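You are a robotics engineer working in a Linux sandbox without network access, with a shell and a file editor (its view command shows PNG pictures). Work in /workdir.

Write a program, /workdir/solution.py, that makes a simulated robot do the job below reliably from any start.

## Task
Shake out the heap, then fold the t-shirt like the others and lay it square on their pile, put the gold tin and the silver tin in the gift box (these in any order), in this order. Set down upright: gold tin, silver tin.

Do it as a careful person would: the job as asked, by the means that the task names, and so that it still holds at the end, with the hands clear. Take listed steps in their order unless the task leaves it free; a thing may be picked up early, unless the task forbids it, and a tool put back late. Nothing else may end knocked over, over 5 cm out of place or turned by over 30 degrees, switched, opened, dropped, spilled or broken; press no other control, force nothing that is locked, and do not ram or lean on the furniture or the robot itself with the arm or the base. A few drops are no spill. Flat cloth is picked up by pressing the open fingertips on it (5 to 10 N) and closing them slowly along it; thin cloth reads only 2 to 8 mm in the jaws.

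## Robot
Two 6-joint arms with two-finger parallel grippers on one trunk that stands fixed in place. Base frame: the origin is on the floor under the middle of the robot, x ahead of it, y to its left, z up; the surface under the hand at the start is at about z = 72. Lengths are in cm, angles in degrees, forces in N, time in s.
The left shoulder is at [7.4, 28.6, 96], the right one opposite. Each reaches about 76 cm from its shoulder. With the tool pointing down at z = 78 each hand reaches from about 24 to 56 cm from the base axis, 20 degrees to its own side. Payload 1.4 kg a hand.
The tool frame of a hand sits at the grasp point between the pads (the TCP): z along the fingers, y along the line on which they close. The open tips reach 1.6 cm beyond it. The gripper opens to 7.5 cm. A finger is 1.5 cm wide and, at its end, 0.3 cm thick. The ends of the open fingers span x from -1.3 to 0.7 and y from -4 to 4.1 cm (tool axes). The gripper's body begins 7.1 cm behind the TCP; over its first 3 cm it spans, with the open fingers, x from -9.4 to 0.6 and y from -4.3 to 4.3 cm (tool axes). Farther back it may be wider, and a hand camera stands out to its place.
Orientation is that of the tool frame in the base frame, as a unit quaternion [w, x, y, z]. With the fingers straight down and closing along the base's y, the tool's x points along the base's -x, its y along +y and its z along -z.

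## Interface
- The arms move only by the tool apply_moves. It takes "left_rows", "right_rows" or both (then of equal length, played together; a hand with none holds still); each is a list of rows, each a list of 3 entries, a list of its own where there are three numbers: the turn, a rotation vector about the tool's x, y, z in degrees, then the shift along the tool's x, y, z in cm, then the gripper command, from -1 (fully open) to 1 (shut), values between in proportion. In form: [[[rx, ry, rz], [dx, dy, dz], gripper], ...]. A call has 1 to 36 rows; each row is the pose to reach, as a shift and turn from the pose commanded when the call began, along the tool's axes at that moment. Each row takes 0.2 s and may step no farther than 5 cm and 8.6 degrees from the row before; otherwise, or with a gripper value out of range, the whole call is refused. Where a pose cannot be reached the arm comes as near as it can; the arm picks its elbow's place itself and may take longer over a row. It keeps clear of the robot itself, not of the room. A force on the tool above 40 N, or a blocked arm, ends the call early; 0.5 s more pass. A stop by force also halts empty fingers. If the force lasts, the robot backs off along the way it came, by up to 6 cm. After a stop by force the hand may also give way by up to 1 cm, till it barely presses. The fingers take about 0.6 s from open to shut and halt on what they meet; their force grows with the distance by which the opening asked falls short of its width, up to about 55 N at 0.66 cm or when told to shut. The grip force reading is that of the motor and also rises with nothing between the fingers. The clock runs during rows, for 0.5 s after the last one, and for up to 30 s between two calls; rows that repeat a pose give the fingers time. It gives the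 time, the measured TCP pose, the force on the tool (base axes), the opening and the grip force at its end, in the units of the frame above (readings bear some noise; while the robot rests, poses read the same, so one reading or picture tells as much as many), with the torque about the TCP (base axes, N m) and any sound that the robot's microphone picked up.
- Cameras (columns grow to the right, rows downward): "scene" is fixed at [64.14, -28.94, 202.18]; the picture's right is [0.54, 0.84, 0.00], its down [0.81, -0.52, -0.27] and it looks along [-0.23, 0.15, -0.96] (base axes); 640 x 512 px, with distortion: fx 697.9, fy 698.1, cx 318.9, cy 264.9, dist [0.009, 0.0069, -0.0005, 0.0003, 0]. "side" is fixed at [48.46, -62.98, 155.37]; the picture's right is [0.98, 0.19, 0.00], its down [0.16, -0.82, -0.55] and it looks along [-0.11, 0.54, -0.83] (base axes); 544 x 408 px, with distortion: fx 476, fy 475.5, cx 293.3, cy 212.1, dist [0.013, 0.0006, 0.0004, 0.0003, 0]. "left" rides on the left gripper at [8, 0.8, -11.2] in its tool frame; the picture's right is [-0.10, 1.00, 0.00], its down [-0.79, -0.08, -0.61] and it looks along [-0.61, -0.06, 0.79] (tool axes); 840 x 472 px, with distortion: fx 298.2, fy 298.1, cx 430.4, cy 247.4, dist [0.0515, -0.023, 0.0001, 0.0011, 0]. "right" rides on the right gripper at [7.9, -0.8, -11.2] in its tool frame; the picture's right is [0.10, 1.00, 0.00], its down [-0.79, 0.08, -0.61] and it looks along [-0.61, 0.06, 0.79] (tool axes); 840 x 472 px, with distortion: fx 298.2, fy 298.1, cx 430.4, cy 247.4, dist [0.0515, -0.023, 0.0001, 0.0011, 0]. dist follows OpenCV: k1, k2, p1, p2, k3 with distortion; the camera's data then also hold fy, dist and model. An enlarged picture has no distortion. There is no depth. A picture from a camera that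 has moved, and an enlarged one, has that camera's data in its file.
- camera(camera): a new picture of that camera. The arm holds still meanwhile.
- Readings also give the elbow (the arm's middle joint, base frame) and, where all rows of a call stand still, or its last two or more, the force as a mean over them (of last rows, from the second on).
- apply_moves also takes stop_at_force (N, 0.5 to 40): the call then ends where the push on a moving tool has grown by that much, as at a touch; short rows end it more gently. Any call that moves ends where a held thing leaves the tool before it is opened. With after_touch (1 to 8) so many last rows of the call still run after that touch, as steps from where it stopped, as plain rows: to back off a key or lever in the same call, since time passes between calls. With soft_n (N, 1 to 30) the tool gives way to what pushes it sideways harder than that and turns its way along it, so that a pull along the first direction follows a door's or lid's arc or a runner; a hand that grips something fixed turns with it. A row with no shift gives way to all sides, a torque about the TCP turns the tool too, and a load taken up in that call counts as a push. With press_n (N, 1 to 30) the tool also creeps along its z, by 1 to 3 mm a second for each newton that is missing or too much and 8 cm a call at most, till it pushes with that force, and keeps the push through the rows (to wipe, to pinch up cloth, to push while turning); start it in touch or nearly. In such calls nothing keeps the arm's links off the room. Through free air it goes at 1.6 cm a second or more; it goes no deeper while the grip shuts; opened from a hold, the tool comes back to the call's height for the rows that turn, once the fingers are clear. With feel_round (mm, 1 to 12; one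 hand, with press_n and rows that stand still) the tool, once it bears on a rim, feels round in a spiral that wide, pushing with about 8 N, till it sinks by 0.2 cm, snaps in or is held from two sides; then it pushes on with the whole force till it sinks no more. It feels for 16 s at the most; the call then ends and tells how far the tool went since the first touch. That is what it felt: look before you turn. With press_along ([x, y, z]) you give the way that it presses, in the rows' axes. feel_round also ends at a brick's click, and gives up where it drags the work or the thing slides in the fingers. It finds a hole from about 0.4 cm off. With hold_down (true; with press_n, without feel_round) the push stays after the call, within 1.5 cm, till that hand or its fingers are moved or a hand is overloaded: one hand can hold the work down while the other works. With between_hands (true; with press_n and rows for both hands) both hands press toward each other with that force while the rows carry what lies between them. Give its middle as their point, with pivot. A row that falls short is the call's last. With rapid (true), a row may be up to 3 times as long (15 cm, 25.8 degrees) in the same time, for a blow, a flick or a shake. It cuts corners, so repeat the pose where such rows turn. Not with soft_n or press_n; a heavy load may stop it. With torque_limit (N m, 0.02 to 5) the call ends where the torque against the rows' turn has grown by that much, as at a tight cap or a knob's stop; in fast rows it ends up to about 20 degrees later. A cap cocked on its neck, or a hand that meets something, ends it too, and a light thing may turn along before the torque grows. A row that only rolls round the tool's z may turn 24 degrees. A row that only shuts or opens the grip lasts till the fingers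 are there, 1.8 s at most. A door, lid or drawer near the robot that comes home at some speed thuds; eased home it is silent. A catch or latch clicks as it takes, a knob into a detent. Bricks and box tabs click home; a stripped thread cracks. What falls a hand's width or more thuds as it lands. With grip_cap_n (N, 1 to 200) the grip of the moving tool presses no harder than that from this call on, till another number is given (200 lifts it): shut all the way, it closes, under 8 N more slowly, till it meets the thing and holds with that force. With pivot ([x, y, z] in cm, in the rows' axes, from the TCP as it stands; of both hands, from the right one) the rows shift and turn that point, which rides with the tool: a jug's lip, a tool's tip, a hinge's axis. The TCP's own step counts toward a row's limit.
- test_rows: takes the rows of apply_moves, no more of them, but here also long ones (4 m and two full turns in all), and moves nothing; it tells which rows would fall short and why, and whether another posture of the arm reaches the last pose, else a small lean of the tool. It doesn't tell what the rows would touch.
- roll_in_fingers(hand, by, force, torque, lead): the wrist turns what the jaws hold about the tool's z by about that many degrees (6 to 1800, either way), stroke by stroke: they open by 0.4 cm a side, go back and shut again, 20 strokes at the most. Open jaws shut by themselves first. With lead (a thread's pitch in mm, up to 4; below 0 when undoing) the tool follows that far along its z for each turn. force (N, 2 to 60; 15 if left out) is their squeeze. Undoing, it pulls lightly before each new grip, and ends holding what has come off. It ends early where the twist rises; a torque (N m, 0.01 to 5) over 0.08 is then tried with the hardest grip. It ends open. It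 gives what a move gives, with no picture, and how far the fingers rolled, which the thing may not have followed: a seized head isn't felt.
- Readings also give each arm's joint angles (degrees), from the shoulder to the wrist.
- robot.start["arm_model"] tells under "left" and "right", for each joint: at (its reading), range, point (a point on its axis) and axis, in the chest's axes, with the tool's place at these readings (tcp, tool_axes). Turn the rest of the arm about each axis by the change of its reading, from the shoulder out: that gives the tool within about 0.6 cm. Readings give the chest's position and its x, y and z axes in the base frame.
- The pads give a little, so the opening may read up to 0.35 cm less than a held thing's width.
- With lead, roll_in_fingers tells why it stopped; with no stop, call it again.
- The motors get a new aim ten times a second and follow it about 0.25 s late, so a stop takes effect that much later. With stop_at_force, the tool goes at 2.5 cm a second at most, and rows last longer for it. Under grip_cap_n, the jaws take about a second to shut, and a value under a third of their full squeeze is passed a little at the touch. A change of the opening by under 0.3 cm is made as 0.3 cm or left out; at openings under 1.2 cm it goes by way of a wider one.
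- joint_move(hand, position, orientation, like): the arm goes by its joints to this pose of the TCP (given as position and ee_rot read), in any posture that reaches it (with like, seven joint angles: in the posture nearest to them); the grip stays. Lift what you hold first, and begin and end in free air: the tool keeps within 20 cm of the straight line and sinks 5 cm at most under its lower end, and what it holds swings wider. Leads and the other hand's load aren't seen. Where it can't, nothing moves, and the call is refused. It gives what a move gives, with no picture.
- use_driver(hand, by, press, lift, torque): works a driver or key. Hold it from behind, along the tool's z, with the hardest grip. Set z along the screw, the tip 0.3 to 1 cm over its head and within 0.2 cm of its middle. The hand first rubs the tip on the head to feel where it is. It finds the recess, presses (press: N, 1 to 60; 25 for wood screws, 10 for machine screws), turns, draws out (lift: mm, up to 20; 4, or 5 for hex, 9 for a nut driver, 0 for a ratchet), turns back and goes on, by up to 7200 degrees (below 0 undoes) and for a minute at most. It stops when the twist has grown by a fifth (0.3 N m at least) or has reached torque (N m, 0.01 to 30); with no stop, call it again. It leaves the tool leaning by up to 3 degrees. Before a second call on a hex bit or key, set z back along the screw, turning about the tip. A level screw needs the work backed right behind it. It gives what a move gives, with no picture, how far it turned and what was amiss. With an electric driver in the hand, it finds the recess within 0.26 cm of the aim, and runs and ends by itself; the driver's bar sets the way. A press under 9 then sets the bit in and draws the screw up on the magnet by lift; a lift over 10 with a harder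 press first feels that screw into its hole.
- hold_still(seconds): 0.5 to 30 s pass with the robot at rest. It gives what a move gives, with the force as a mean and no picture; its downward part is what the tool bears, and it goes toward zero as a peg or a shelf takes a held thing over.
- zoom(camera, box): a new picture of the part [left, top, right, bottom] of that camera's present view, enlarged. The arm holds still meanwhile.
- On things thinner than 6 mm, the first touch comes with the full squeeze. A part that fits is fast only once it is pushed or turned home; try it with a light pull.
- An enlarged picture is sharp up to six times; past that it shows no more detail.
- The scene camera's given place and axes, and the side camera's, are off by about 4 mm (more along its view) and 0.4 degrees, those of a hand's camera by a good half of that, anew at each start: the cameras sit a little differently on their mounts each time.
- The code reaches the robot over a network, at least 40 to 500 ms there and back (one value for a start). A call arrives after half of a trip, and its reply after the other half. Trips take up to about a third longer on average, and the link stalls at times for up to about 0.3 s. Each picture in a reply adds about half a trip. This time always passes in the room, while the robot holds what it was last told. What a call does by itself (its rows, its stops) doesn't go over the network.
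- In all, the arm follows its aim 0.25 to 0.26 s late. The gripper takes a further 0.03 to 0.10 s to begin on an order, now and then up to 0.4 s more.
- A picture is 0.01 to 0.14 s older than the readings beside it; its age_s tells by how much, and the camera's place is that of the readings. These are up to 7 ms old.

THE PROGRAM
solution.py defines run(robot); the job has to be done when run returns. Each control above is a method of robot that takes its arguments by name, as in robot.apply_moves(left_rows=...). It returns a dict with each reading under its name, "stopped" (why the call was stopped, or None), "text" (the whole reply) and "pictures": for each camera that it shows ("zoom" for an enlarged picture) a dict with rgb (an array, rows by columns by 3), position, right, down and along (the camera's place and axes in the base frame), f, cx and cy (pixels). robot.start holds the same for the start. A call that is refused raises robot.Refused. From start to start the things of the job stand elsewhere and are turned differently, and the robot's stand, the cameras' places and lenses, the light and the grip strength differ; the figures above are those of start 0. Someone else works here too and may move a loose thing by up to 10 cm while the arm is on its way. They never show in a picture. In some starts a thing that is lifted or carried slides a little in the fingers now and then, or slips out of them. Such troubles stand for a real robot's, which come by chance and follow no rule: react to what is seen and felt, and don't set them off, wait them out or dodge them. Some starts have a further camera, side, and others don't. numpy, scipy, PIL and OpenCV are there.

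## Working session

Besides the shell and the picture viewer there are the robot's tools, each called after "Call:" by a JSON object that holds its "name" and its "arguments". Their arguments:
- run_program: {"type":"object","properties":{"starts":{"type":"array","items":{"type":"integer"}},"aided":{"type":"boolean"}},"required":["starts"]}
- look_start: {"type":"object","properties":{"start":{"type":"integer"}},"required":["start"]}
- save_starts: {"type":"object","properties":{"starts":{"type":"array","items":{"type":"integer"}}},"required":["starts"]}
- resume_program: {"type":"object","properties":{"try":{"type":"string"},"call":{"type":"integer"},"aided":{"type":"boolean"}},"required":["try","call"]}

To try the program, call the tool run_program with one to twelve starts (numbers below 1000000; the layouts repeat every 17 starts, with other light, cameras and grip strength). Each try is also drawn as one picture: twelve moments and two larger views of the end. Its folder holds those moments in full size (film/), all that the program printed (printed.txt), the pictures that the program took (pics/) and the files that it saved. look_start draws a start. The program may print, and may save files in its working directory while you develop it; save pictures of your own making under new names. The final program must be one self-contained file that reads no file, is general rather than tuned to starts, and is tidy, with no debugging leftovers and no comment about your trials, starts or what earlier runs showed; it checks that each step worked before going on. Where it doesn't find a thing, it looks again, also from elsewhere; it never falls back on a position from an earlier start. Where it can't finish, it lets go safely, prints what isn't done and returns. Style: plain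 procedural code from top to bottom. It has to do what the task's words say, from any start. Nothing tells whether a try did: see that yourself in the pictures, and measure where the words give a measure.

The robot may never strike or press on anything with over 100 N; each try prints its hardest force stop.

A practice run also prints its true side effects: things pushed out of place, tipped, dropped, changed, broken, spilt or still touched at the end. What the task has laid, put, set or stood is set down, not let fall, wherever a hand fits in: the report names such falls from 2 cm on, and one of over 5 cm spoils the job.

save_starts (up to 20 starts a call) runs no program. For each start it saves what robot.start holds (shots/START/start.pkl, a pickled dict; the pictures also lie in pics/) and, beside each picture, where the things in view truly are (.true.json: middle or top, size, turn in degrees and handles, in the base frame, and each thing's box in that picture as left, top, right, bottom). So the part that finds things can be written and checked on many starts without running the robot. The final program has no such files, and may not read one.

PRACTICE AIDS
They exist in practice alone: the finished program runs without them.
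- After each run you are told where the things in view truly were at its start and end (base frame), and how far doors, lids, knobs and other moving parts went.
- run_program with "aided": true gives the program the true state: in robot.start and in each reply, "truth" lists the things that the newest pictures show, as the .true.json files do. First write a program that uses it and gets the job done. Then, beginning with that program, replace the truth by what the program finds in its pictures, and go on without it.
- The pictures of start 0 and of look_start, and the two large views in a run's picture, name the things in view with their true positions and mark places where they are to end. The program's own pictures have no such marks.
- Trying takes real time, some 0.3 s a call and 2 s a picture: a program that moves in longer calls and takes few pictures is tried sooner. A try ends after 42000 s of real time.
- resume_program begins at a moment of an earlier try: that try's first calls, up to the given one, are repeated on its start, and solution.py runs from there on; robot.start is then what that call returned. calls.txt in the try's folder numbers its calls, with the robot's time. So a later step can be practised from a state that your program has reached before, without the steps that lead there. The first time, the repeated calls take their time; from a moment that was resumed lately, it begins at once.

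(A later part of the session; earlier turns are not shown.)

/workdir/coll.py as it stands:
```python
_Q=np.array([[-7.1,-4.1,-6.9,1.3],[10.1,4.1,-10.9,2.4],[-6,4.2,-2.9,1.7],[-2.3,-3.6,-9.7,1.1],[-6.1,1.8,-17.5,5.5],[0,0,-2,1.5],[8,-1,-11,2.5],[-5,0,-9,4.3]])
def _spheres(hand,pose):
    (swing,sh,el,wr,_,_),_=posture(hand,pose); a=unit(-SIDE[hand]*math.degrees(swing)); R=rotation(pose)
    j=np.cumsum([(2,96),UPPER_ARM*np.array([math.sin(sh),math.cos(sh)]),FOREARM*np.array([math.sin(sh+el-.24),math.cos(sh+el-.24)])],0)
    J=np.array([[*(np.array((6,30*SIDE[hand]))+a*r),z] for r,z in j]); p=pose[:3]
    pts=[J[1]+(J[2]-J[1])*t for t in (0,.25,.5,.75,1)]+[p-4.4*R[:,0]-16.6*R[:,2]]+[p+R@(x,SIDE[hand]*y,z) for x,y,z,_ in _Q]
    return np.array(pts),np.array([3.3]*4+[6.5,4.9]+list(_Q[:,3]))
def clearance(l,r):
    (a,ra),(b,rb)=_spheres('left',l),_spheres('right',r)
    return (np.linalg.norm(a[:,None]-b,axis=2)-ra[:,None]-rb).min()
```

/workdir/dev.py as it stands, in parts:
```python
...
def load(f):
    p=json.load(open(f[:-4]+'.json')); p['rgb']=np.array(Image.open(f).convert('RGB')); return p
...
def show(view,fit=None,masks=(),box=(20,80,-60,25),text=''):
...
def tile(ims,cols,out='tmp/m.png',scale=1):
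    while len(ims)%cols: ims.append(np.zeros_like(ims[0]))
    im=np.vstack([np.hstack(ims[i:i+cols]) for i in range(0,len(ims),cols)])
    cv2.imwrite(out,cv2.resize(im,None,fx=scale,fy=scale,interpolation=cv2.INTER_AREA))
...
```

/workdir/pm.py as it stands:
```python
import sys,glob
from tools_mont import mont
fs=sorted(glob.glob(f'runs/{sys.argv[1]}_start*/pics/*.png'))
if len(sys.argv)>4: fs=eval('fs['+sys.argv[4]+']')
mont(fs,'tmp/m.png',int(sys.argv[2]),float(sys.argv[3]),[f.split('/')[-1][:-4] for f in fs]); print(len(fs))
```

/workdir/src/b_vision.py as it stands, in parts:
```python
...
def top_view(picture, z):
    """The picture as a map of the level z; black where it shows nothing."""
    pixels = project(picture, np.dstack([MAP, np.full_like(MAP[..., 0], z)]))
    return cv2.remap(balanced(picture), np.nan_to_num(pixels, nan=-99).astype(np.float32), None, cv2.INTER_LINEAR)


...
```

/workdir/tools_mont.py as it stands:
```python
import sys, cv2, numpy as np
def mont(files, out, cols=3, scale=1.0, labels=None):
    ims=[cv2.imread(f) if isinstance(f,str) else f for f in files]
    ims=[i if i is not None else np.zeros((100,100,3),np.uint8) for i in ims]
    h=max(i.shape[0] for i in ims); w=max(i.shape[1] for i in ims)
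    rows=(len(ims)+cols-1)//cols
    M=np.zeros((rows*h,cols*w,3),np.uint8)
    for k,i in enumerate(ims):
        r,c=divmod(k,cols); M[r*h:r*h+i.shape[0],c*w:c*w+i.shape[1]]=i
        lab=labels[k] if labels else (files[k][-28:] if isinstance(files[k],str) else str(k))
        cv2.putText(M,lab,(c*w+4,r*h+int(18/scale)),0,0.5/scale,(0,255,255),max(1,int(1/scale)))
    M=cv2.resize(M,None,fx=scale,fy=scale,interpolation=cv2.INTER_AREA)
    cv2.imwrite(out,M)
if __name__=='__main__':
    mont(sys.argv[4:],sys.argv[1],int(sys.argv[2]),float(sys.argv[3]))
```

```bash
cd /workdir && cut -c1-220 runs/028_start11/log.txt; python3 pm.py 028 4 0.6; ls runs/028_start11
```

```text
1 see camera scene [[46, -35, 72], [38, -2, 72], [40, 2, 72], [52, -34, 72]] neck [39.6, -19.6, 72.2] open 0.5
spots [59.4, -0.9] [40.9, -7.7]
2 scoop t=212.5 real 4 n 15  l [58.6, -0.2, 77.6] b-70 t36 err[-0.1, 0.9, 0.0] 1deg F[-0.2, 0.5, 0.3] w6.97
3 edge_seen<scoop camera left
edge left [-0.9, -0.6, -0.6, -0.6, -0.6, -0.4, -0.6]
4 scoop t=213.6 real 10 n 1  l [58.0, -0.4, 75.6] b-70 t36 err[0.2, -0.2, 0.2] 1deg F[2.2, -0.7, -0.9] w4.99
5 scoop t=221.8 real 145 n 11  l [58.0, -0.4, 75.6] b-70 t36 err[-0.2, -0.6, -0.1] 2deg F[-2.8, 1.4, 1.0] w0.47
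6 pinch t=225.3 real 194 n 14  r [40.3, -7.9, 77.8] b20 t22 err[0.4, 0.2, 1.2] 1deg F[0.5, 0.1, 0.3] w7.02
7 pinch t=230.8 real 271 n 12  r [40.3, -7.9, 75.8] b20 t22 err[-0.5, -0.7, -1.5] 1deg F[0.5, 0.6, -0.9] w0.47
8  camera left
9  camera right
10 go t=235.2 real 332 n 16  l [44.0, -0.9, 115.0] b-39 t50 err[0.3, -1.0, -1.1] 2deg F[0.2, -1.1, -0.5] w0.47 | r [44.0, -23.1, 115.0] b42 t40 err[-0.2, 0.9, 0.5] 2deg F[0.5, 1.0, -0.4] w0.44
tension 2.1 20.37
11  camera side
12 go t=238.6 real 391 n 13  l [60.0, -0.9, 94.0] b-30 t46 err[-1.4, -0.3, 1.0] 2deg F[-1.7, -0.3, 0.3] w0.47 | r [60.0, -23.1, 94.0] b40 t26 err[-0.0, 1.0, 0.5] 3deg F[-3.3, 1.2, -0.7] w0.44
13  camera side
14 go t=242.1 real 455 n 13  l [40.0, -2.1, 74.8] b-43 t0 err[1.7, 0.2, 0.4] 3deg F[-0.9, -0.6, 0.7] w0.47 | r [40.0, -21.9, 74.8] b44 t22 err[1.2, -0.0, 0.5] 4deg F[0.1, 2.5, 0.8] w0.44
15 let_go t=243.0 real 469 n 1  l [41.7, -2.0, 75.5] b-43 t0 err[-0.4, 1.0, -0.4] 1deg F[0.5, -1.0, -0.6] w2.99 | r [41.2, -21.9, 75.6] b44 t22 err[-0.5, -0.7, -0.5] 1deg F[0.1, 0.2, 0.1] w3.04
16 let_go t=248.0 real 486 n 22  l [28.0, 40.0, 100.0] b24 t6 err[-0.1, -0.1, -0.1] 1deg F[1.4, -0.1, 0.1] w2.99 | r [22.0, -54.0, 100.0] b-56 t8 err[-0.2, -0.3, -0.3] 1deg F[-0.9, 1.6, -1.9] w3.04
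17 see camera scene [[50, -25, 72], [44, -17, 72], [47, -11, 72], [46, -19, 73]] neck [47.7, -25.6, 72.2] open 0.31
18  camera side
8
calls.txt
film
film.png
log.txt
pics
printed.txt
solution.py
v_001_flipped.png
v_003_edgeleft.png
v_017_packet.png
```

View /workdir/tmp/m.png

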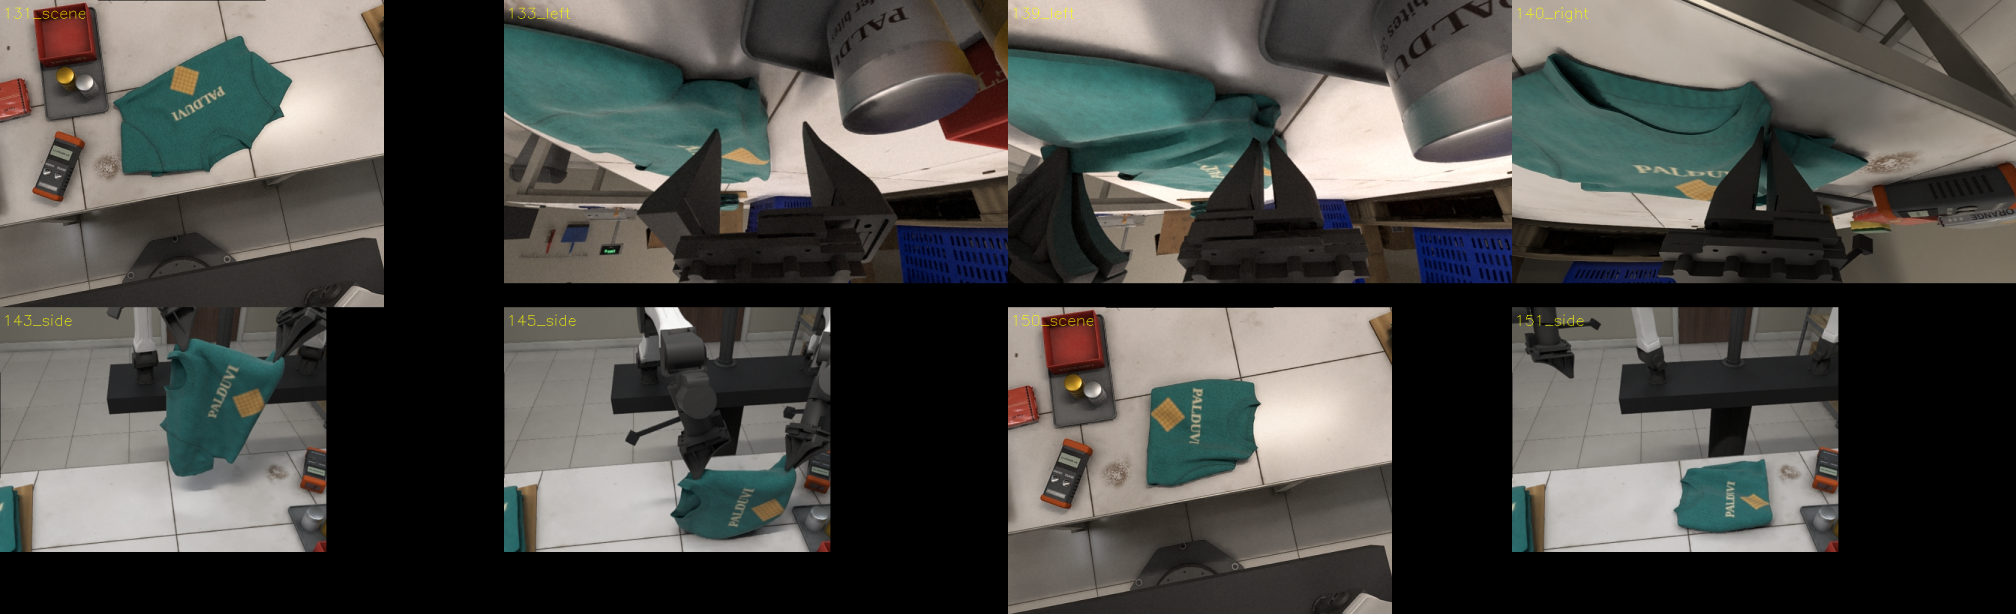

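```bash
cd /workdir; python3 - <<'E'
import cv2
im=cv2.imread('runs/028_start11/v_017_packet.png'); a=cv2.imread('runs/028_start11/v_001_flipped.png')
import numpy as np
print(im.shape)
o=np.hstack([a[120:340,120:400],im[120:340,120:400]])
o=cv2.resize(o,None,fx=3,fy=3,interpolation=cv2.INTER_CUBIC)
cv2.imwrite('tmp/a.png',o)
E
cat dev.py; tail -3 runs/028_start11/calls.txt
```

```text
(340, 480, 3)
import os,json,glob,sys
import numpy as np, cv2
from PIL import Image
exec(open('/workdir/src/a_motion.py').read()); exec(open('/workdir/src/b_vision.py').read())
def load(f):
    p=json.load(open(f[:-4]+'.json')); p['rgb']=np.array(Image.open(f).convert('RGB')); return p
def fine(p,z,box,k=12):
    X_,Y_=np.meshgrid(np.arange(box[1],box[0],-1/k),np.arange(box[3],box[2],-1/k),indexing='ij')
    px=project(p,np.dstack([X_,Y_,np.full_like(X_,z)]))
    im=cv2.remap(p['rgb'],np.nan_to_num(px,nan=-99).astype(np.float32),None,cv2.INTER_CUBIC)[:,:,::-1].copy()
    for x in range(int(np.ceil(box[0]/5))*5,box[1],5):
        r=int((box[1]-x)*k); im[r,::4]=(0,0,255); cv2.putText(im,str(x),(0,r),0,0.4,(0,0,255))
    for y in range(int(np.ceil(box[2]/5))*5,box[3],5):
        c=min(int((box[3]-y)*k),im.shape[1]-1); im[::4,c]=(0,0,255); cv2.putText(im,str(y),(c,10),0,0.4,(0,0,255))
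    return im
exec(open('/workdir/src/b2_fit.py').read())
def show(view,fit=None,masks=(),box=(20,80,-60,25),text=''):
    im=np.clip(view*215,0,255).astype(np.uint8)[:,:,::-1].copy()
    px=lambda p:(int((p[1]+110)*PIXELS),int((p[0]+40)*PIXELS))
    for m,c in zip(masks,((0,255,255),(255,0,255))):
        cv2.drawContours(im,cv2.findContours(m.astype(np.uint8),cv2.RETR_LIST,cv2.CHAIN_APPROX_NONE)[0],-1,c,1)
    if fit:
        P=turned(OUTLINE,fit['angle'])+fit['origin']
        cv2.polylines(im,[np.array([px(p) for p in P])],True,(0,0,255),1)
        for p in turned(fit['seen'],fit['angle'])+fit['origin']: cv2.circle(im,px(p),1,(0,255,0),-1)
        text+=' s%.0f m%d sh%.2f'%(fit['score'],fit['missing'],fit['share'])
    a,b=px((box[0],box[2])),px((box[1],box[3]))
    im=im[a[1]:b[1],a[0]:b[0]][::-1,::-1].copy()
    cv2.putText(im,text,(2,12),0,0.42,(255,0,0),1); return im
def tile(ims,cols,out='tmp/m.png',scale=1):
    while len(ims)%cols: ims.append(np.zeros_like(ims[0]))
    im=np.vstack([np.hstack(ims[i:i+cols]) for i in range(0,len(ims),cols)])
    cv2.imwrite(out,cv2.resize(im,None,fx=scale,fy=scale,interpolation=cv2.INTER_AREA))
exec(open('/workdir/coll.py').read())
114 248.0 s apply_moves
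115 248.2 s camera
116 248.4 s camera
```

View /workdir/tmp/a.png

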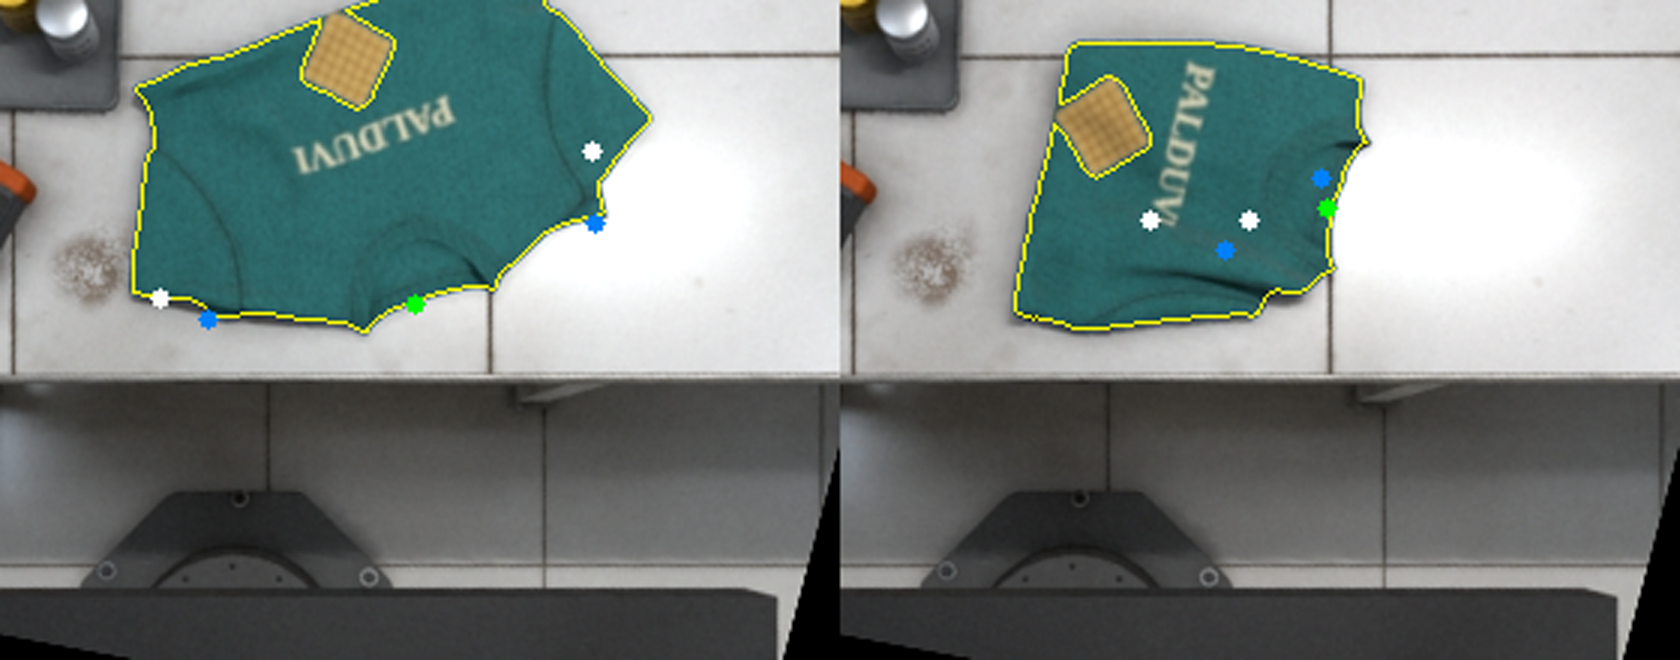

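View /workdir/runs/028_start11/film.png

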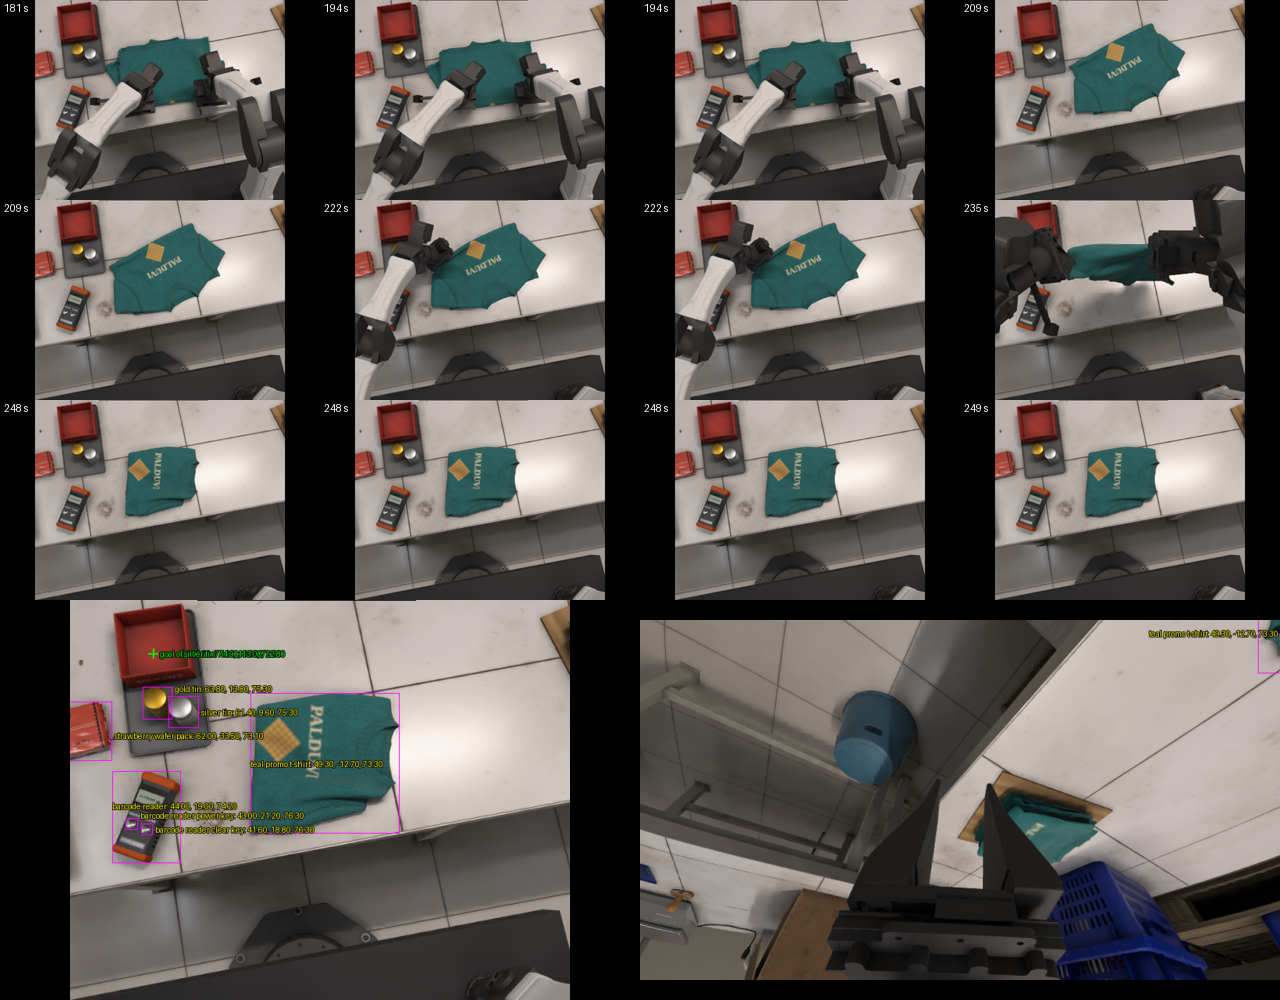

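```bash
cd /workdir
cat src/e5.py; echo -------; cat src/e9.py; echo ------; cat src/e14.py; echo -----; cat src/e17.py; echo ----; cat src/e21.py
```

```text
place = {}
def parked(hand, opening=None):
    return at(hand, (28, 40, 100) if hand == 'left' else (20, -56, 100), opening=opening)
def pinch_pose(hand, spot, bearing=None, tilt=0):
    pose = at(hand, (*spot, TABLE + 2), bearing, tilt)
    pose[:3] = np.array([*spot, TABLE + 0.3]) - 1.6 * rotation(pose)[:, 2]
    return pose
def pinch(robot, spots, width=4.0):
    tilt = max(pinch_pose(h, s)[TILT] for h, s in spots.items())
    poses = {h: pinch_pose(h, s, None, tilt) for h, s in spots.items()}
    move(robot, {h: shifted(p, (0, 0, 8), width) for h, p in poses.items()})
    move(robot, {h: shifted(p, (0, 0, 0.5), width) for h, p in poses.items()}, step=3)
    openings = [width] * 4 + list(np.linspace(width, 0, 7)[1:]) + [0, 0]
    play(robot, {h: [shifted(aimed[h], opening=o) for o in openings] for h in poses}, press_n=6,
         press_along=[math.sin(math.radians(tilt)), 0, math.cos(math.radians(tilt))])
    for h in poses: aimed[h][:3] = position(h)
    return all(gap(h) > 0.08 for h in poses)
def shake(robot, hands, times=2):
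    play(robot, {h: [shifted(aimed[h], (0, 0, -10)), aimed[h]] * times for h in hands}, rapid=True)
def let_go(robot, hands):
    move(robot, {**{h: shifted(aimed[h], opening=3.5) for h in hands}, 'rows': 2}, {h: shifted(aimed[h], (0, 0, 10), 3.5) for h in hands}, {h: parked(h) for h in hands}, loaded=True)
def see(robot, name):
    view = top_view(snap(robot, 'scene'), TABLE + 1)
    mask = morph(teal(view), cv2.MORPH_CLOSE, 0.75) & (MAP_X > place['edge'] - 1) & (MAP_Y > -54)
    found = patches(mask, 20)
    return view, found[0] if found else mask
def tip_spot(mask, score, radius=3.5):
    points = MAP[mask]
    tip = points[np.argmax(score(points))]
    return points[np.linalg.norm(points - tip, axis=1) < radius].mean(0), tip
def tension():
    return reading['right_ft_force'][1] - reading['left_ft_force'][1]
def pair(x, z, width, middle, tilt=0, bearing=12):
    return {h: at(h, (x, middle + SIDE[h] * width / 2, z), -SIDE[h] * bearing, tilt) for h in HANDS}
def stretch(robot, width, z, middle):
    move(robot, {h: shifted(aimed[h], (0, 0, 6)) for h in HANDS}, pair(44, z, width - 5, middle))
    width -= 2
    for k in range(8):
        move(robot, pair(44, z, width, middle), loaded=True)
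        if tension() > 8: break
        width += 2
    width = position('left')[1] - position('right')[1]
    log('stretched', width, tension())
    move(robot, pair(44, z, width, middle), loaded=True)
    shake(robot, HANDS)
    return width
def lay(robot, width, depth, middle, x0, x1):
    move(robot, pair(x0, TABLE + depth + 2, width, middle), loaded=True)
    move(robot, pair(x0, TABLE + depth, width, middle), pair(x1, TABLE + 4, width, middle), step=4, loaded=True)
def which(p):
    c = np.array(shirt_truth()['own_corners']); d = np.linalg.norm(c[:, :2] - p[:2], axis=1)
    return int(d.argmin()), round(float(d.min()), 1)

def run(robot):
    robot = Spy(robot); reading.update(robot.start)
    for h in HANDS: take_measured_pose(h)
    move(robot, {h: parked(h) for h in HANDS}); snap(robot, 'scene'); snap(robot, 'side')
    tray = TRUTH['gift tray']; bx, by = TRUTH['barcode reader']['centre'][:2]; edge = place['edge'] = bx - 11
    axis = tray['yaw'] + 90; rim = np.array(tray['centre'][:2]) - 13.3 * unit(axis)
    goal = np.array([bx + 12, by - 4]); tilt = at('left', (*goal, 74.5), 0, 0, -85)[TILT]
    def rim_pose(xy, axis, z, opening): return np.array([*xy, z, axis, tilt, -90 if axis > -5 else 90, opening])
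    best = max((-90, 90), key=lambda r: min(joint_margin('left', [*rim, 74.5, axis, tilt, r]), joint_margin('left', [*goal, 74.5, 0, tilt, r])))
    def rim_pose(xy, axis, z, opening): return np.array([*xy, z, axis, tilt, best, opening])
    move(robot, {'left': rim_pose(rim, axis, 86, 3)}); move(robot, {'left': rim_pose(rim, axis, 77, 3)})
    move(robot, {'left': rim_pose(rim, axis, 71, 3)}, stop_at_force=5)
    z = position('left')[2]
    move(robot, {'left': shifted(aimed['left'], (0, 0, 0.1))}, {'left': shifted(aimed['left'], (0, 0, 0.1), 0), 'rows': 4})
    move(robot, {'left': rim_pose((goal[0], rim[1] + 6), 0, z + 0.6, 0)}, {'left': rim_pose(goal, 0, z + 0.6, 0)}, step=2, turn=4)
    let_go(robot, ['left'])
    view, mask = see(robot, 'heap'); dump('heap', view)
    log('tray', TRUTH['gift tray']['centre'], TRUTH['gift tray']['yaw'], 'wanted', goal + [13.3, 0])
    middle = min(0, by - 38)
    c = shirt_truth()['centre'][:2]
    move(robot, {'right': at('right', (*c, 90), opening=4)})
    move(robot, {'right': at('right', (*c, 77.5), opening=4)}, step=3)
    move(robot, {'right': shifted(aimed['right'], opening=0), 'rows': 4})
    hand = 'right'; xl = max(42, edge + 13)
    for k in range(5):
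        y0, y1 = min(middle + 24, 12), middle - 33
        move(robot, {hand: shifted(aimed[hand], (0, 0, 10))}, {hand: at(hand, (xl, min(y0, aimed[hand][Y] * .5 + y0 * .5), 131))})
        shake(robot, [hand])
        if gap(hand) < 0.08: print('lost'); return
        move(robot, {hand: at(hand, (xl, y0, 126))}, {hand: at(hand, (xl, y1, TABLE + 5))})
        view, mask = see(robot, 'strip')
        spot, tip = tip_spot(mask, lambda p: p[:, 1])
        length = float(np.linalg.norm(tip - position(hand)[:2]))
        dump('strip', view, [mask], [spot]); log('strip', k, 'length', length, 'held', which(position(hand)), 'tip', which(tip))
        if k >= 1 and length > 50 or k == 3:
            if pinch(robot, {'left': spot}): break
            log('missed'); let_go(robot, ['left']); continue
        move(robot, {hand: shifted(aimed[hand], opening=4), 'rows': 2}, {hand: shifted(aimed[hand], (0, 0, 9), 4)})
        if not pinch(robot, {hand: spot}): log('missed')
    width = stretch(robot, np.linalg.norm(position('left') - position('right')), TABLE + 44, middle)
    snap(robot, 'side'); snap(robot, 'scene')
    ends = [which(position(h)) for h in HANDS]; log('ends', ends)
    outward_lay = START % 2 == 0
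    if outward_lay: lay(robot, width, 36, middle, edge + 3, min(edge + 40, 66))
    else: lay(robot, width, 36, middle, 66, edge + 3)
    held = {h: position(h)[:2] for h in HANDS}
    let_go(robot, HANDS)
    view, mask = see(robot, 'diag'); snap(robot, 'side')
    sgn = -1 if outward_lay else 1
    apex, tip = tip_spot(mask, lambda p: sgn * p[:, 0])
    near = min(HANDS, key=lambda h: np.linalg.norm(held[h] - tip))
    corner = tip_spot(mask, lambda p: SIDE[near] * p[:, 1] - 0.7 * sgn * p[:, 0])[0]
    dump('diag', view, [mask], [apex, corner]); log('apex', which(tip), 'corner', which(corner))
    spots = {near: corner, OTHER[near]: apex}
    if pinch_pose(OTHER[near], apex)[TILT] > 44 or joint_margin(OTHER[near], pinch_pose(OTHER[near], apex)) < 0 or (corner[1] - apex[1]) * SIDE[near] < 5:
        far = OTHER[near]; spots = {near: apex, far: tip_spot(mask, lambda p: SIDE[far] * p[:, 1] - 0.7 * sgn * p[:, 0])[0]}; log('other pair')
    if not pinch(robot, spots): print('missed pair'); return
    width = stretch(robot, np.linalg.norm(position('left') - position('right')), TABLE + 54, middle)
    snap(robot, 'side'); snap(robot, 'scene')
    ends2 = [which(position(h)) for h in HANDS]; log('ends', ends2)
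    lay(robot, width, 44, middle, 6 + math.sqrt(69 ** 2 - (30 - middle - width / 2) ** 2), edge + 1)
    let_go(robot, HANDS)
    view, mask = see(robot, 'side'); snap(robot, 'side'); dump('side', view, [mask])
    print(ends, ends2, 'open', shirt_truth().get('lies_open'), 't', reading['time'])
-------


def apart(): return float(np.linalg.norm(position('left') - position('right')))
def run(robot):
    robot = Spy(robot); reading.update(robot.start); place['edge'] = 33
    aimed['left'] = np.array([34, 7.7, 76, -12, 0, 0, 0.]); aimed['right'] = np.array([34, -45.7, 76, 12, 0, 0, 0.])
    move(robot, pair(29, 86, 51, -17), pair(38, 80, 48, -17), pair(39, 76, 48, -17))
    let_go(robot, HANDS)
    view, mask = see(robot, 'sleeves')
    spots = {h: tip_spot(mask, lambda p: p[:, 0] + 0.6 * SIDE[h] * p[:, 1], 4)[0] for h in HANDS}
    log('spots', *spots.values())
    if not pinch(robot, {h: pinch_pose(h, s) for h, s in spots.items()}, 3): return
    middle = -17; width = apart() + 1
    move(robot, {h: here(h, (0, 0, 10)) for h in HANDS}, pair(54, 124, width, middle))
    log('tension', tension(), apart())
    shake(robot, HANDS)
    snap(robot, 'side')
    move(robot, pair(62, 121, width, middle), {**pair(62, 121, width, middle), 'rows': 2}, pair(28, 90, width, middle), step=4)
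    see(robot, 'hemheld'); snap(robot, 'side')
    move(robot, pair(28, 96, width, middle))
    view, mask = see(robot, 'hemheld2')
    move(robot, {'right': at('right', (38, middle - width / 2 + 2, 79), 12)})
    let_go(robot, ['right'])
    view, mask = see(robot, 'top'); snap(robot, 'side')
    neck = shirt_truth()['neck']
    band = mask & (np.abs(MAP_Y - neck[1] - 11) < 1)
    spot = np.array([MAP_X[band].max() - 1.7, neck[1] + 11]); log('spot', spot)
    if not pinch(robot, {'right': pinch_pose('right', spot)}, 3): return
    width = 41
    move(robot, {h: here(h, (0, 0, 10)) for h in HANDS}, pair(48, 122, width - 2, middle))
    move(robot, pair(50, 122, width, middle)); log('tension', tension(), apart())
    shake(robot, HANDS)
    snap(robot, 'side')
    move(robot, pair(62, 118, width, middle), {**pair(62, 118, width, middle), 'rows': 2}, pair(30, 84, width, middle), step=4)
    see(robot, 'side'); snap(robot, 'side')
    print(shirt_truth().get('lies_open'))
------


PILES = {1: (45.2, -72.7, 1), 9: (41.8, -69.1, -21), 3: (41.5, -69, -8), 2: (46, -60, -21), 14: (44.1, -73, -7), 15: (48.2, -73.9, -2)}
def run(robot):
    robot = Spy(robot); reading.update(robot.start)
    for h in HANDS: take_measured_pose(h)
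    *c, yaw = PILES[START]; c = np.array(c); f, l = unit(yaw), unit(yaw + 90)
    def tell():
        snap(robot, 'right')
        log('PILE', [(k[-7:], t['centre'][:2], t['yaw']) for k, t in TRUTH.items() if k.startswith('folded') or 'board' in k])
    def look(d=26):
        b = outward('right', c)
        move(robot, {'right': here('right', (0, 0, 10))}, {'right': at('right', (*(c - d * unit(b)), 104), b, 12, 0, 7.5)})
        tell()
    look(); log(TRUTH['t-shirt board'])
    if START == 9:
        p = at('right', (0, 0, 80), yaw - 60, 35); p[TILT] = 35; p[OPENING] = 0
        p[:3] = np.array([*(c + 16 * l - 2 * f), 72.1]) - 1.6 * rotation(p)[:, 2]
        move(robot, {'right': shifted(p, (0, 0, 12))}, {'right': shifted(p, (0, 0, 2))})
        q = shifted(pressing('right', p, 2), opening=0)
        move(robot, {'right': q}, step=1)
        for k in range(3):
            q = shifted(q, (*(-4 * l), 0))
            play(robot, plan([{'right': q}], 1, 7))
            tell()
    else:
        force = {1: 8, 3: 14, 14: 20}[START]
        p = at('right', (*(c - 14.2 * f + 8 * l), 74.2), yaw - 90, 0, 0, 0)
        move(robot, {'right': shifted(p, (0, 0, 12))}, {'right': shifted(p, (0, 0, 2))})
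        q = shifted(pressing('right', p, force), opening=0)
        move(robot, {'right': p}, {'right': q}, step=1)
        tell()
        for k in range(3):
            q = shifted(q, (*(5 * l - f), 0)); q[TILT] -= 4
            play(robot, plan([{'right': q}], 1, 7))
            tell()
    move(robot, {'right': here('right', (0, 0, 6))})
    look()
-----


def run(robot):
    robot = Spy(robot); reading.update(robot.start); place['edge'] = 33
    aimed['left'] = np.array([28, -1.2, 90, -12, 0, 0, 0.]); aimed['right'] = np.array([28, -32.8, 90, 12, 0, 0, 0.])
    m = -17; width = 34
    move(robot, abreast((39, m), 93, width), step=3)
    log('tension', tension(), apart()); snap(robot, 'side')
    move(robot, abreast((54, m), 83, width), abreast((60, m), 76, width - 1.5), step=3)
    move(robot, abreast((60, m), 75, width - 2))
    let_go(robot, HANDS)
    view, mask = see(robot, 'half'); snap(robot, 'side')
    near = np.percentile(MAP_X[mask], 0.5)
    band = mask & (abs(MAP_X - near - 2.5) < 0.5)
    spots = {'left': (near + 1.8, MAP_Y[band].max() - 0.9), 'right': (near + 1.8, MAP_Y[band].min() + 0.9)}
    log('spots', spots)
    if not pinch(robot, {h: scoop_pose(h, s, 0) for h, s in spots.items()}, 4): return
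    width = apart() + 3; phi = 25; F = np.array([59.5, -14]); d = unit(phi)
    move(robot, abreast((44, m), 90, width - 2), abreast((44, m), 103, width), step=4)
    log('tension', tension(), apart()); snap(robot, 'side')
    move(robot, abreast(F - 23 * d, 100, width, phi), {**abreast(F - 23 * d, 100, width, phi), 'rows': 2})
    snap(robot, 'side')
    move(robot, abreast(F - 23 * d, 97, width, phi), abreast(F - 3 * d, 77.5, width - 1, phi), abreast(F, 75.5, width - 3, phi), step=3)
    let_go(robot, HANDS)
    view, mask = see(robot, 'flipped'); snap(robot, 'side')
----


def run(robot):
    robot = Spy(robot); reading.update(robot.start); place['edge'] = 33
    aimed['left'] = np.array([40.4, -1.2, 75.9, -42, 0, -48, 0]); aimed['right'] = np.array([39.6, -32, 75.9, -3, 0, 93, 0])
    m = -17
    width = 33.5; phi = 20; F = np.array([60.5, -13]); d = unit(phi); n = unit(phi + 90)
    def hold(c, z, w, a=phi): return abreast(c, z, w, a, 90)
    go(robot, hold((42, m), 90, width - 2, 0), hold((38, m), 101, width, 0), hold((29, m), 101, width, 0), hold((29, m), 90, width, 0), step=3.5)
    log('tension', tension(), apart()); snap(robot, 'side')
    go(robot, hold((40, m), 86, width, 0), hold((50, m + 1), 79, width, 10), hold(F - 2 * d, 74.5, width - 1), hold(F, 74.2, width - 3), step=2.5)
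    let_go(robot, HANDS)
    view, mask = see(robot, 'flipped'); snap(robot, 'side')
    neck = np.array(shirt_truth()['neck'][:2])
    end = inside_edge(mask, neck + 10.75 * n + 22 * d, d, 0); spot = inside_edge(mask, neck + 10.75 * n + 2 * d, -d, 3)
    log('spots', end, spot)
    if not pinch(robot, {'right': scoop_pose('right', spot, phi)}, 7, 8): return
    if not scoop(robot, {'left': (end, phi)}, {'left': phi - 90}, 3, 5): return
    for h in HANDS: snap(robot, h)
    width = apart() + 2.5; c = (end + spot) / 2
    def ridge(c, z, w, a=0): return {'left': abreast(c, z, w, a)['left'], 'right': abreast(c, z, w, a, 90)['right']}
    go(robot, ridge(c, 84, width - 2, phi - 90), ridge((46, -12), 100, width, -30), ridge((44, -12), 115, width), step=3)
    log('tension', tension(), apart()); snap(robot, 'side')
    far = 60; w = 23
    go(robot, ridge((far - 19, -12), 72 + w + 18, width), ridge((far, -12), 72 + w, width), step=2.5)
    snap(robot, 'side')
    go(robot, ridge((far - 14, -12), 82, width - 0.5), ridge((far - 20, -12), 76, width - 1.5), ridge((far - 22, -12), 74.8, width - 2.5), step=2.5)
    let_go(robot, HANDS)
    view, mask = see(robot, 'packet'); snap(robot, 'side')
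```

```bash
cd /workdir && ls shots/0 shots/0/pics; python3 - <<'E'
exec(open('dev.py').read())
ims=[]
for n in range(17):
    f=glob.glob(f'shots/{n}/pics/*scene.png')[0]
    p=load(f); v=top_view(p,72.5)
    ims.append(show(v,box=(10,90,-90,60),text=str(n)))
tile(ims,4,scale=0.8)
E
```

```text
shots/0:
pics
start.pkl

shots/0/pics:
000_left.json
000_left.png
000_left.true.json
000_right.json
000_right.png
000_right.true.json
000_scene.json
000_scene.png
000_scene.true.json
000_side.json
000_side.png
000_side.true.json
```

View /workdir/tmp/m.png

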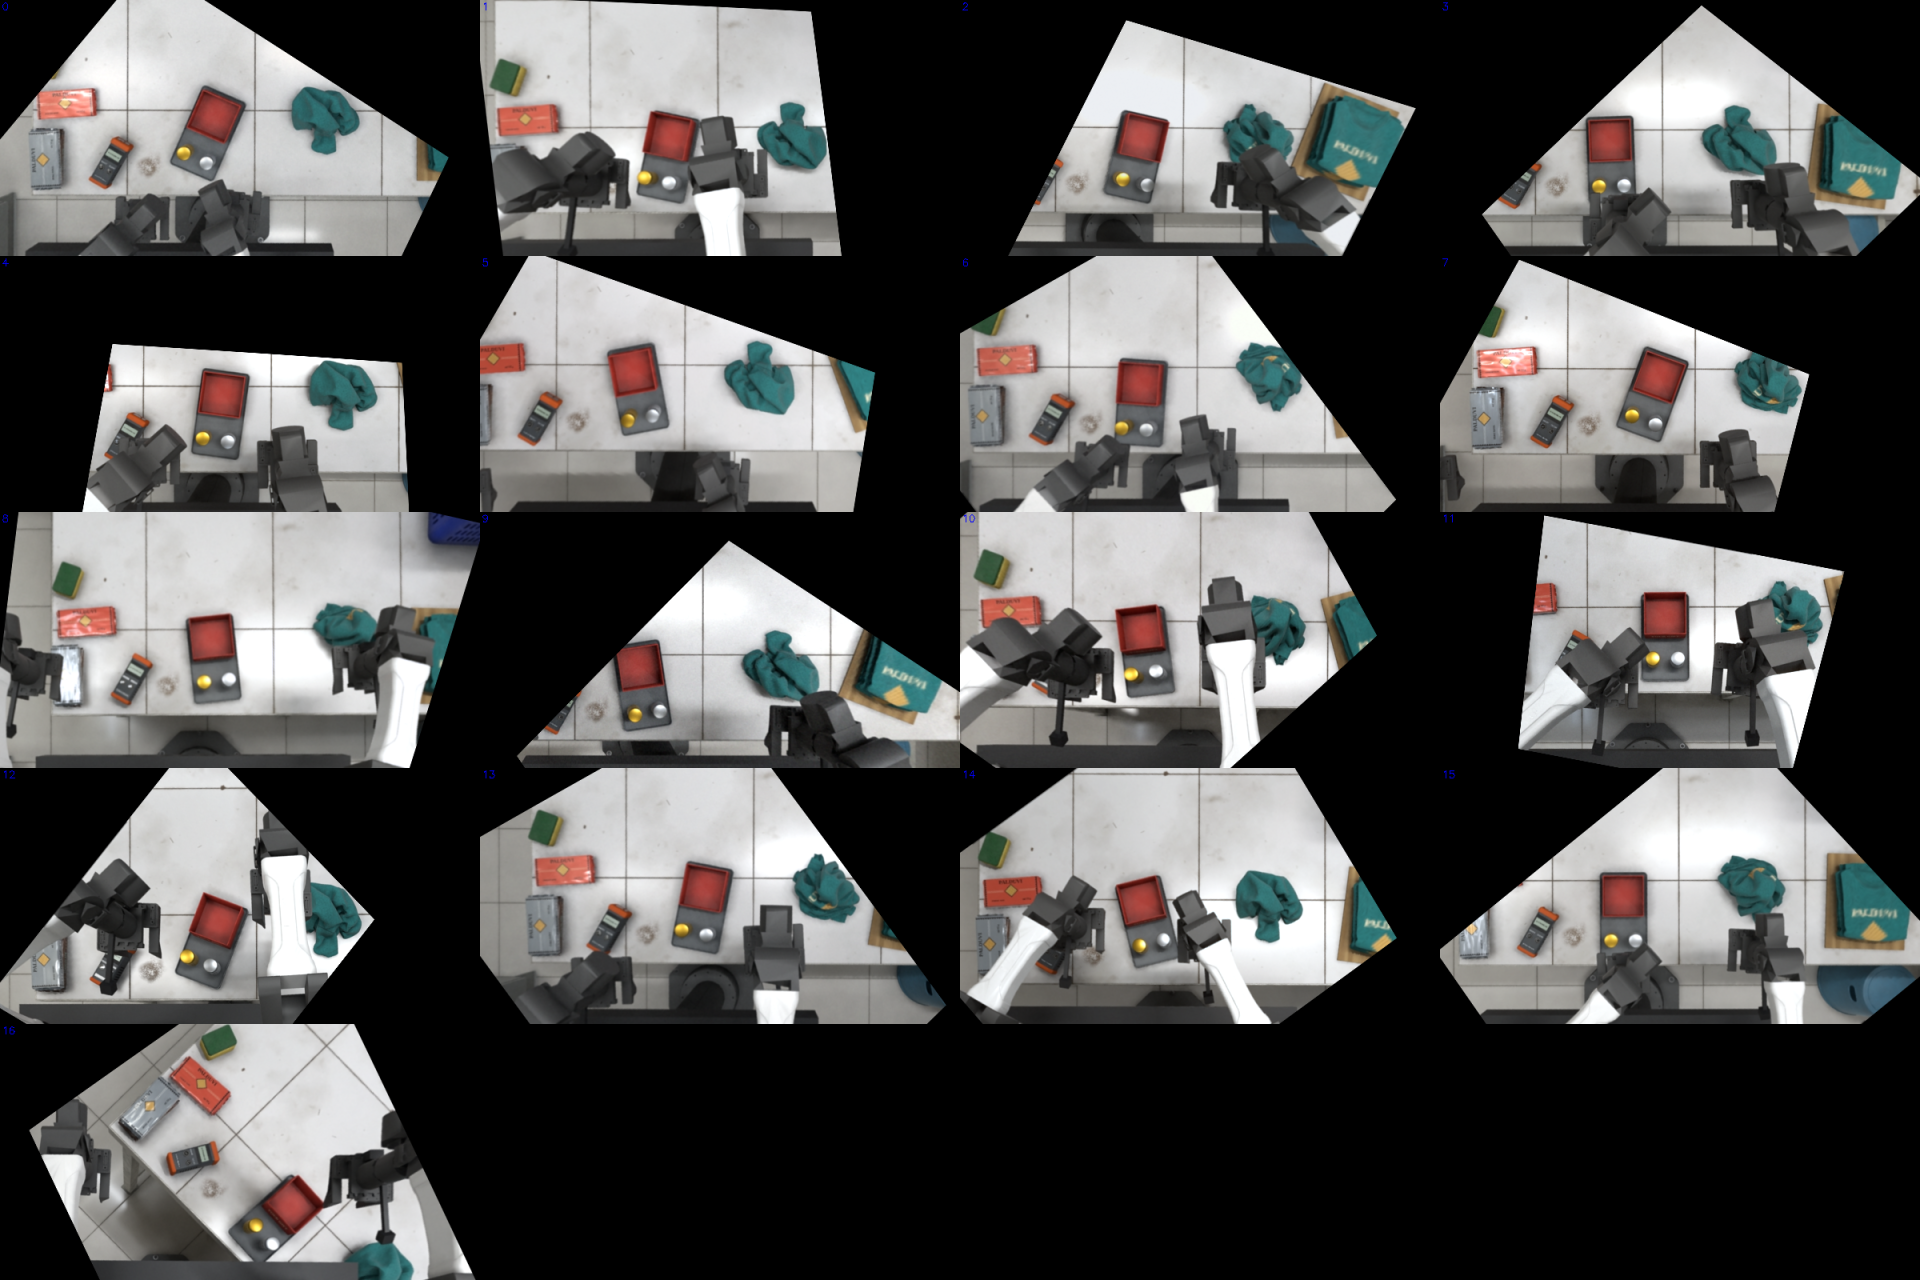

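```bash
cd /workdir && python3 - <<'E'
import json,glob,numpy as np
for a,b in ((3,20),(5,22),(6,23),(15,32)):
    for f in (glob.glob(f'shots/{a}/pics/*scene.json')[0], sorted(glob.glob(f'runs/007_start{b}/pics/*scene.json'))[0]):
        j=json.load(open(f)); print(f[:22],np.round(j['position'],1),np.round(j['along'],2),np.round(j['right'],2),round(j['f']),j.get('cx'))
for n in range(17):
    j=json.load(open(glob.glob(f'shots/{n}/pics/*scene.json')[0])); print(n,np.round(j['position']),round(j['f']), len(glob.glob(f'shots/{n}/pics/*side.png')),end=' | ')
t=json.load(open('shots/16/pics/000_scene.true.json')); print(); print([(x['name'],x.get('centre'),x.get('yaw')) for x in (t if isinstance(t,list) else t['things'])])
E
```

```text
shots/3/pics/000_scene [ 47.7   4.9 168.3] [-0.2  -0.19 -0.96] [-0.69  0.72  0.  ] 600 318.9
runs/007_start20/pics/ [ 47.8  -0.5 169.1] [-0.2  -0.15 -0.97] [-0.59  0.81  0.  ] 590 318.9
shots/5/pics/000_scene [ 82.1 -13.4 204.2] [-0.38  0.14 -0.91] [0.33 0.94 0.  ] 698 318.9
runs/007_start22/pics/ [ 65.7 -15.  164.9] [-0.41  0.12 -0.9 ] [0.27 0.96 0.  ] 586 318.9
shots/6/pics/000_scene [ 55.3 -37.6 203.8] [-0.17  0.23 -0.96] [0.8 0.6 0. ] 698 318.9
runs/007_start23/pics/ [ 50.3  15.5 181.3] [-0.16 -0.27 -0.95] [-0.86  0.51  0.  ] 673 318.9
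shots/15/pics/000_scen [ 50.2  -0.  206.3] [-0.12 -0.1  -0.99] [-0.63  0.78  0.  ] 698 318.9
runs/007_start32/pics/ [ 22.2  18.3 181.5] [ 0.14 -0.24 -0.96] [-0.87 -0.49  0.  ] 415 318.9
0 [ 64. -29. 202.] 698 1 | 1 [ 31. -35. 169.] 524 1 | 2 [ 45.  33. 178.] 698 1 | 3 [ 48.   5. 168.] 600 1 | 4 [ 47. -20. 171.] 654 1 | 5 [ 82. -13. 204.] 698 1 | 6 [ 55. -38. 204.] 698 1 | 7 [ 63.  -7. 181.] 671 1 | 8 [ 24.  -4. 185.] 539 1 | 9 [ 52.  20. 176.] 654 1 | 10 [ 19. -29. 169.] 532 1 | 11 [ 25.  -9. 169.] 696 1 | 12 [ 12. -28. 170.] 695 1 | 13 [ 47. -29. 171.] 491 1 | 14 [ 19. -18. 205.] 698 1 | 15 [ 50.  -0. 206.] 698 1 | 16 [ 12.  20. 177.] 576 1 | 
[('teal promo t-shirt', [12.5, -56.5, 75.5], None), ('gold tin', [27.4, -18.3, 75.3], -137.0), ('gift box', None, -137.0), ('silver tin', [21.9, -23.3, 75.3], -137.0), ('gift box', [33.8, -30.7, 74.9], -137.0), ('gift tray', [29.7, -26.3, 72.5], -137.0), ('barcode reader clear key', [46.2, 1.6, 76.3], None), ('barcode reader power key', [48.9, 2.3, 76.3], None), ('barcode reader', [48.1, 0.0, 74.2], -75.0)]
```

Call:
{"name": "save_starts", "arguments": {"starts": [17,18,19,21,24,25,26,27,28,29,30,31,33,34,35,36,37,38]}}

```text
shots/17: start.pkl, pics/000_scene.true.json, pics/000_right.true.json, pics/000_left.true.json, pics/000_side.true.json
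shots/18: start.pkl, pics/000_scene.true.json, pics/000_right.true.json, pics/000_left.true.json, pics/000_side.true.json
shots/19: start.pkl, pics/000_scene.true.json, pics/000_right.true.json, pics/000_left.true.json, pics/000_side.true.json
shots/21: start.pkl, pics/000_scene.true.json, pics/000_right.true.json, pics/000_left.true.json, pics/000_side.true.json
shots/24: start.pkl, pics/000_scene.true.json, pics/000_right.true.json, pics/000_left.true.json, pics/000_side.true.json
shots/25: start.pkl, pics/000_scene.true.json, pics/000_right.true.json, pics/000_left.true.json, pics/000_side.true.json
shots/26: start.pkl, pics/000_scene.true.json, pics/000_right.true.json, pics/000_left.true.json, pics/000_side.true.json
shots/27: start.pkl, pics/000_scene.true.json, pics/000_right.true.json, pics/000_left.true.json, pics/000_side.true.json
shots/28: start.pkl, pics/000_scene.true.json, pics/000_right.true.json, pics/000_left.true.json, pics/000_side.true.json
shots/29: start.pkl, pics/000_scene.true.json, pics/000_right.true.json, pics/000_left.true.json, pics/000_side.true.json
shots/30: start.pkl, pics/000_scene.true.json, pics/000_right.true.json, pics/000_left.true.json, pics/000_side.true.json
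shots/31: start.pkl, pics/000_scene.true.json, pics/000_right.true.json, pics/000_left.true.json, pics/000_side.true.json
shots/33: start.pkl, pics/000_scene.true.json, pics/000_right.true.json, pics/000_left.true.json, pics/000_side.true.json
shots/34: start.pkl, pics/000_scene.true.json, pics/000_right.true.json, pics/000_left.true.json, pics/000_side.true.json
shots/35: start.pkl, pics/000_scene.true.json, pics/000_right.true.json, pics/000_left.true.json, pics/000_side.true.json
shots/36: start.pkl, pics/000_scene.true.json, pics/000_right.true.json, pics/000_left.true.json, pics/000_side.true.json
shots/37: start.pkl, pics/000_scene.true.json, pics/000_right.true.json, pics/000_left.true.json, pics/000_side.true.json
shots/38: start.pkl, pics/000_scene.true.json, pics/000_right.true.json, pics/000_left.true.json, pics/000_side.true.json
```

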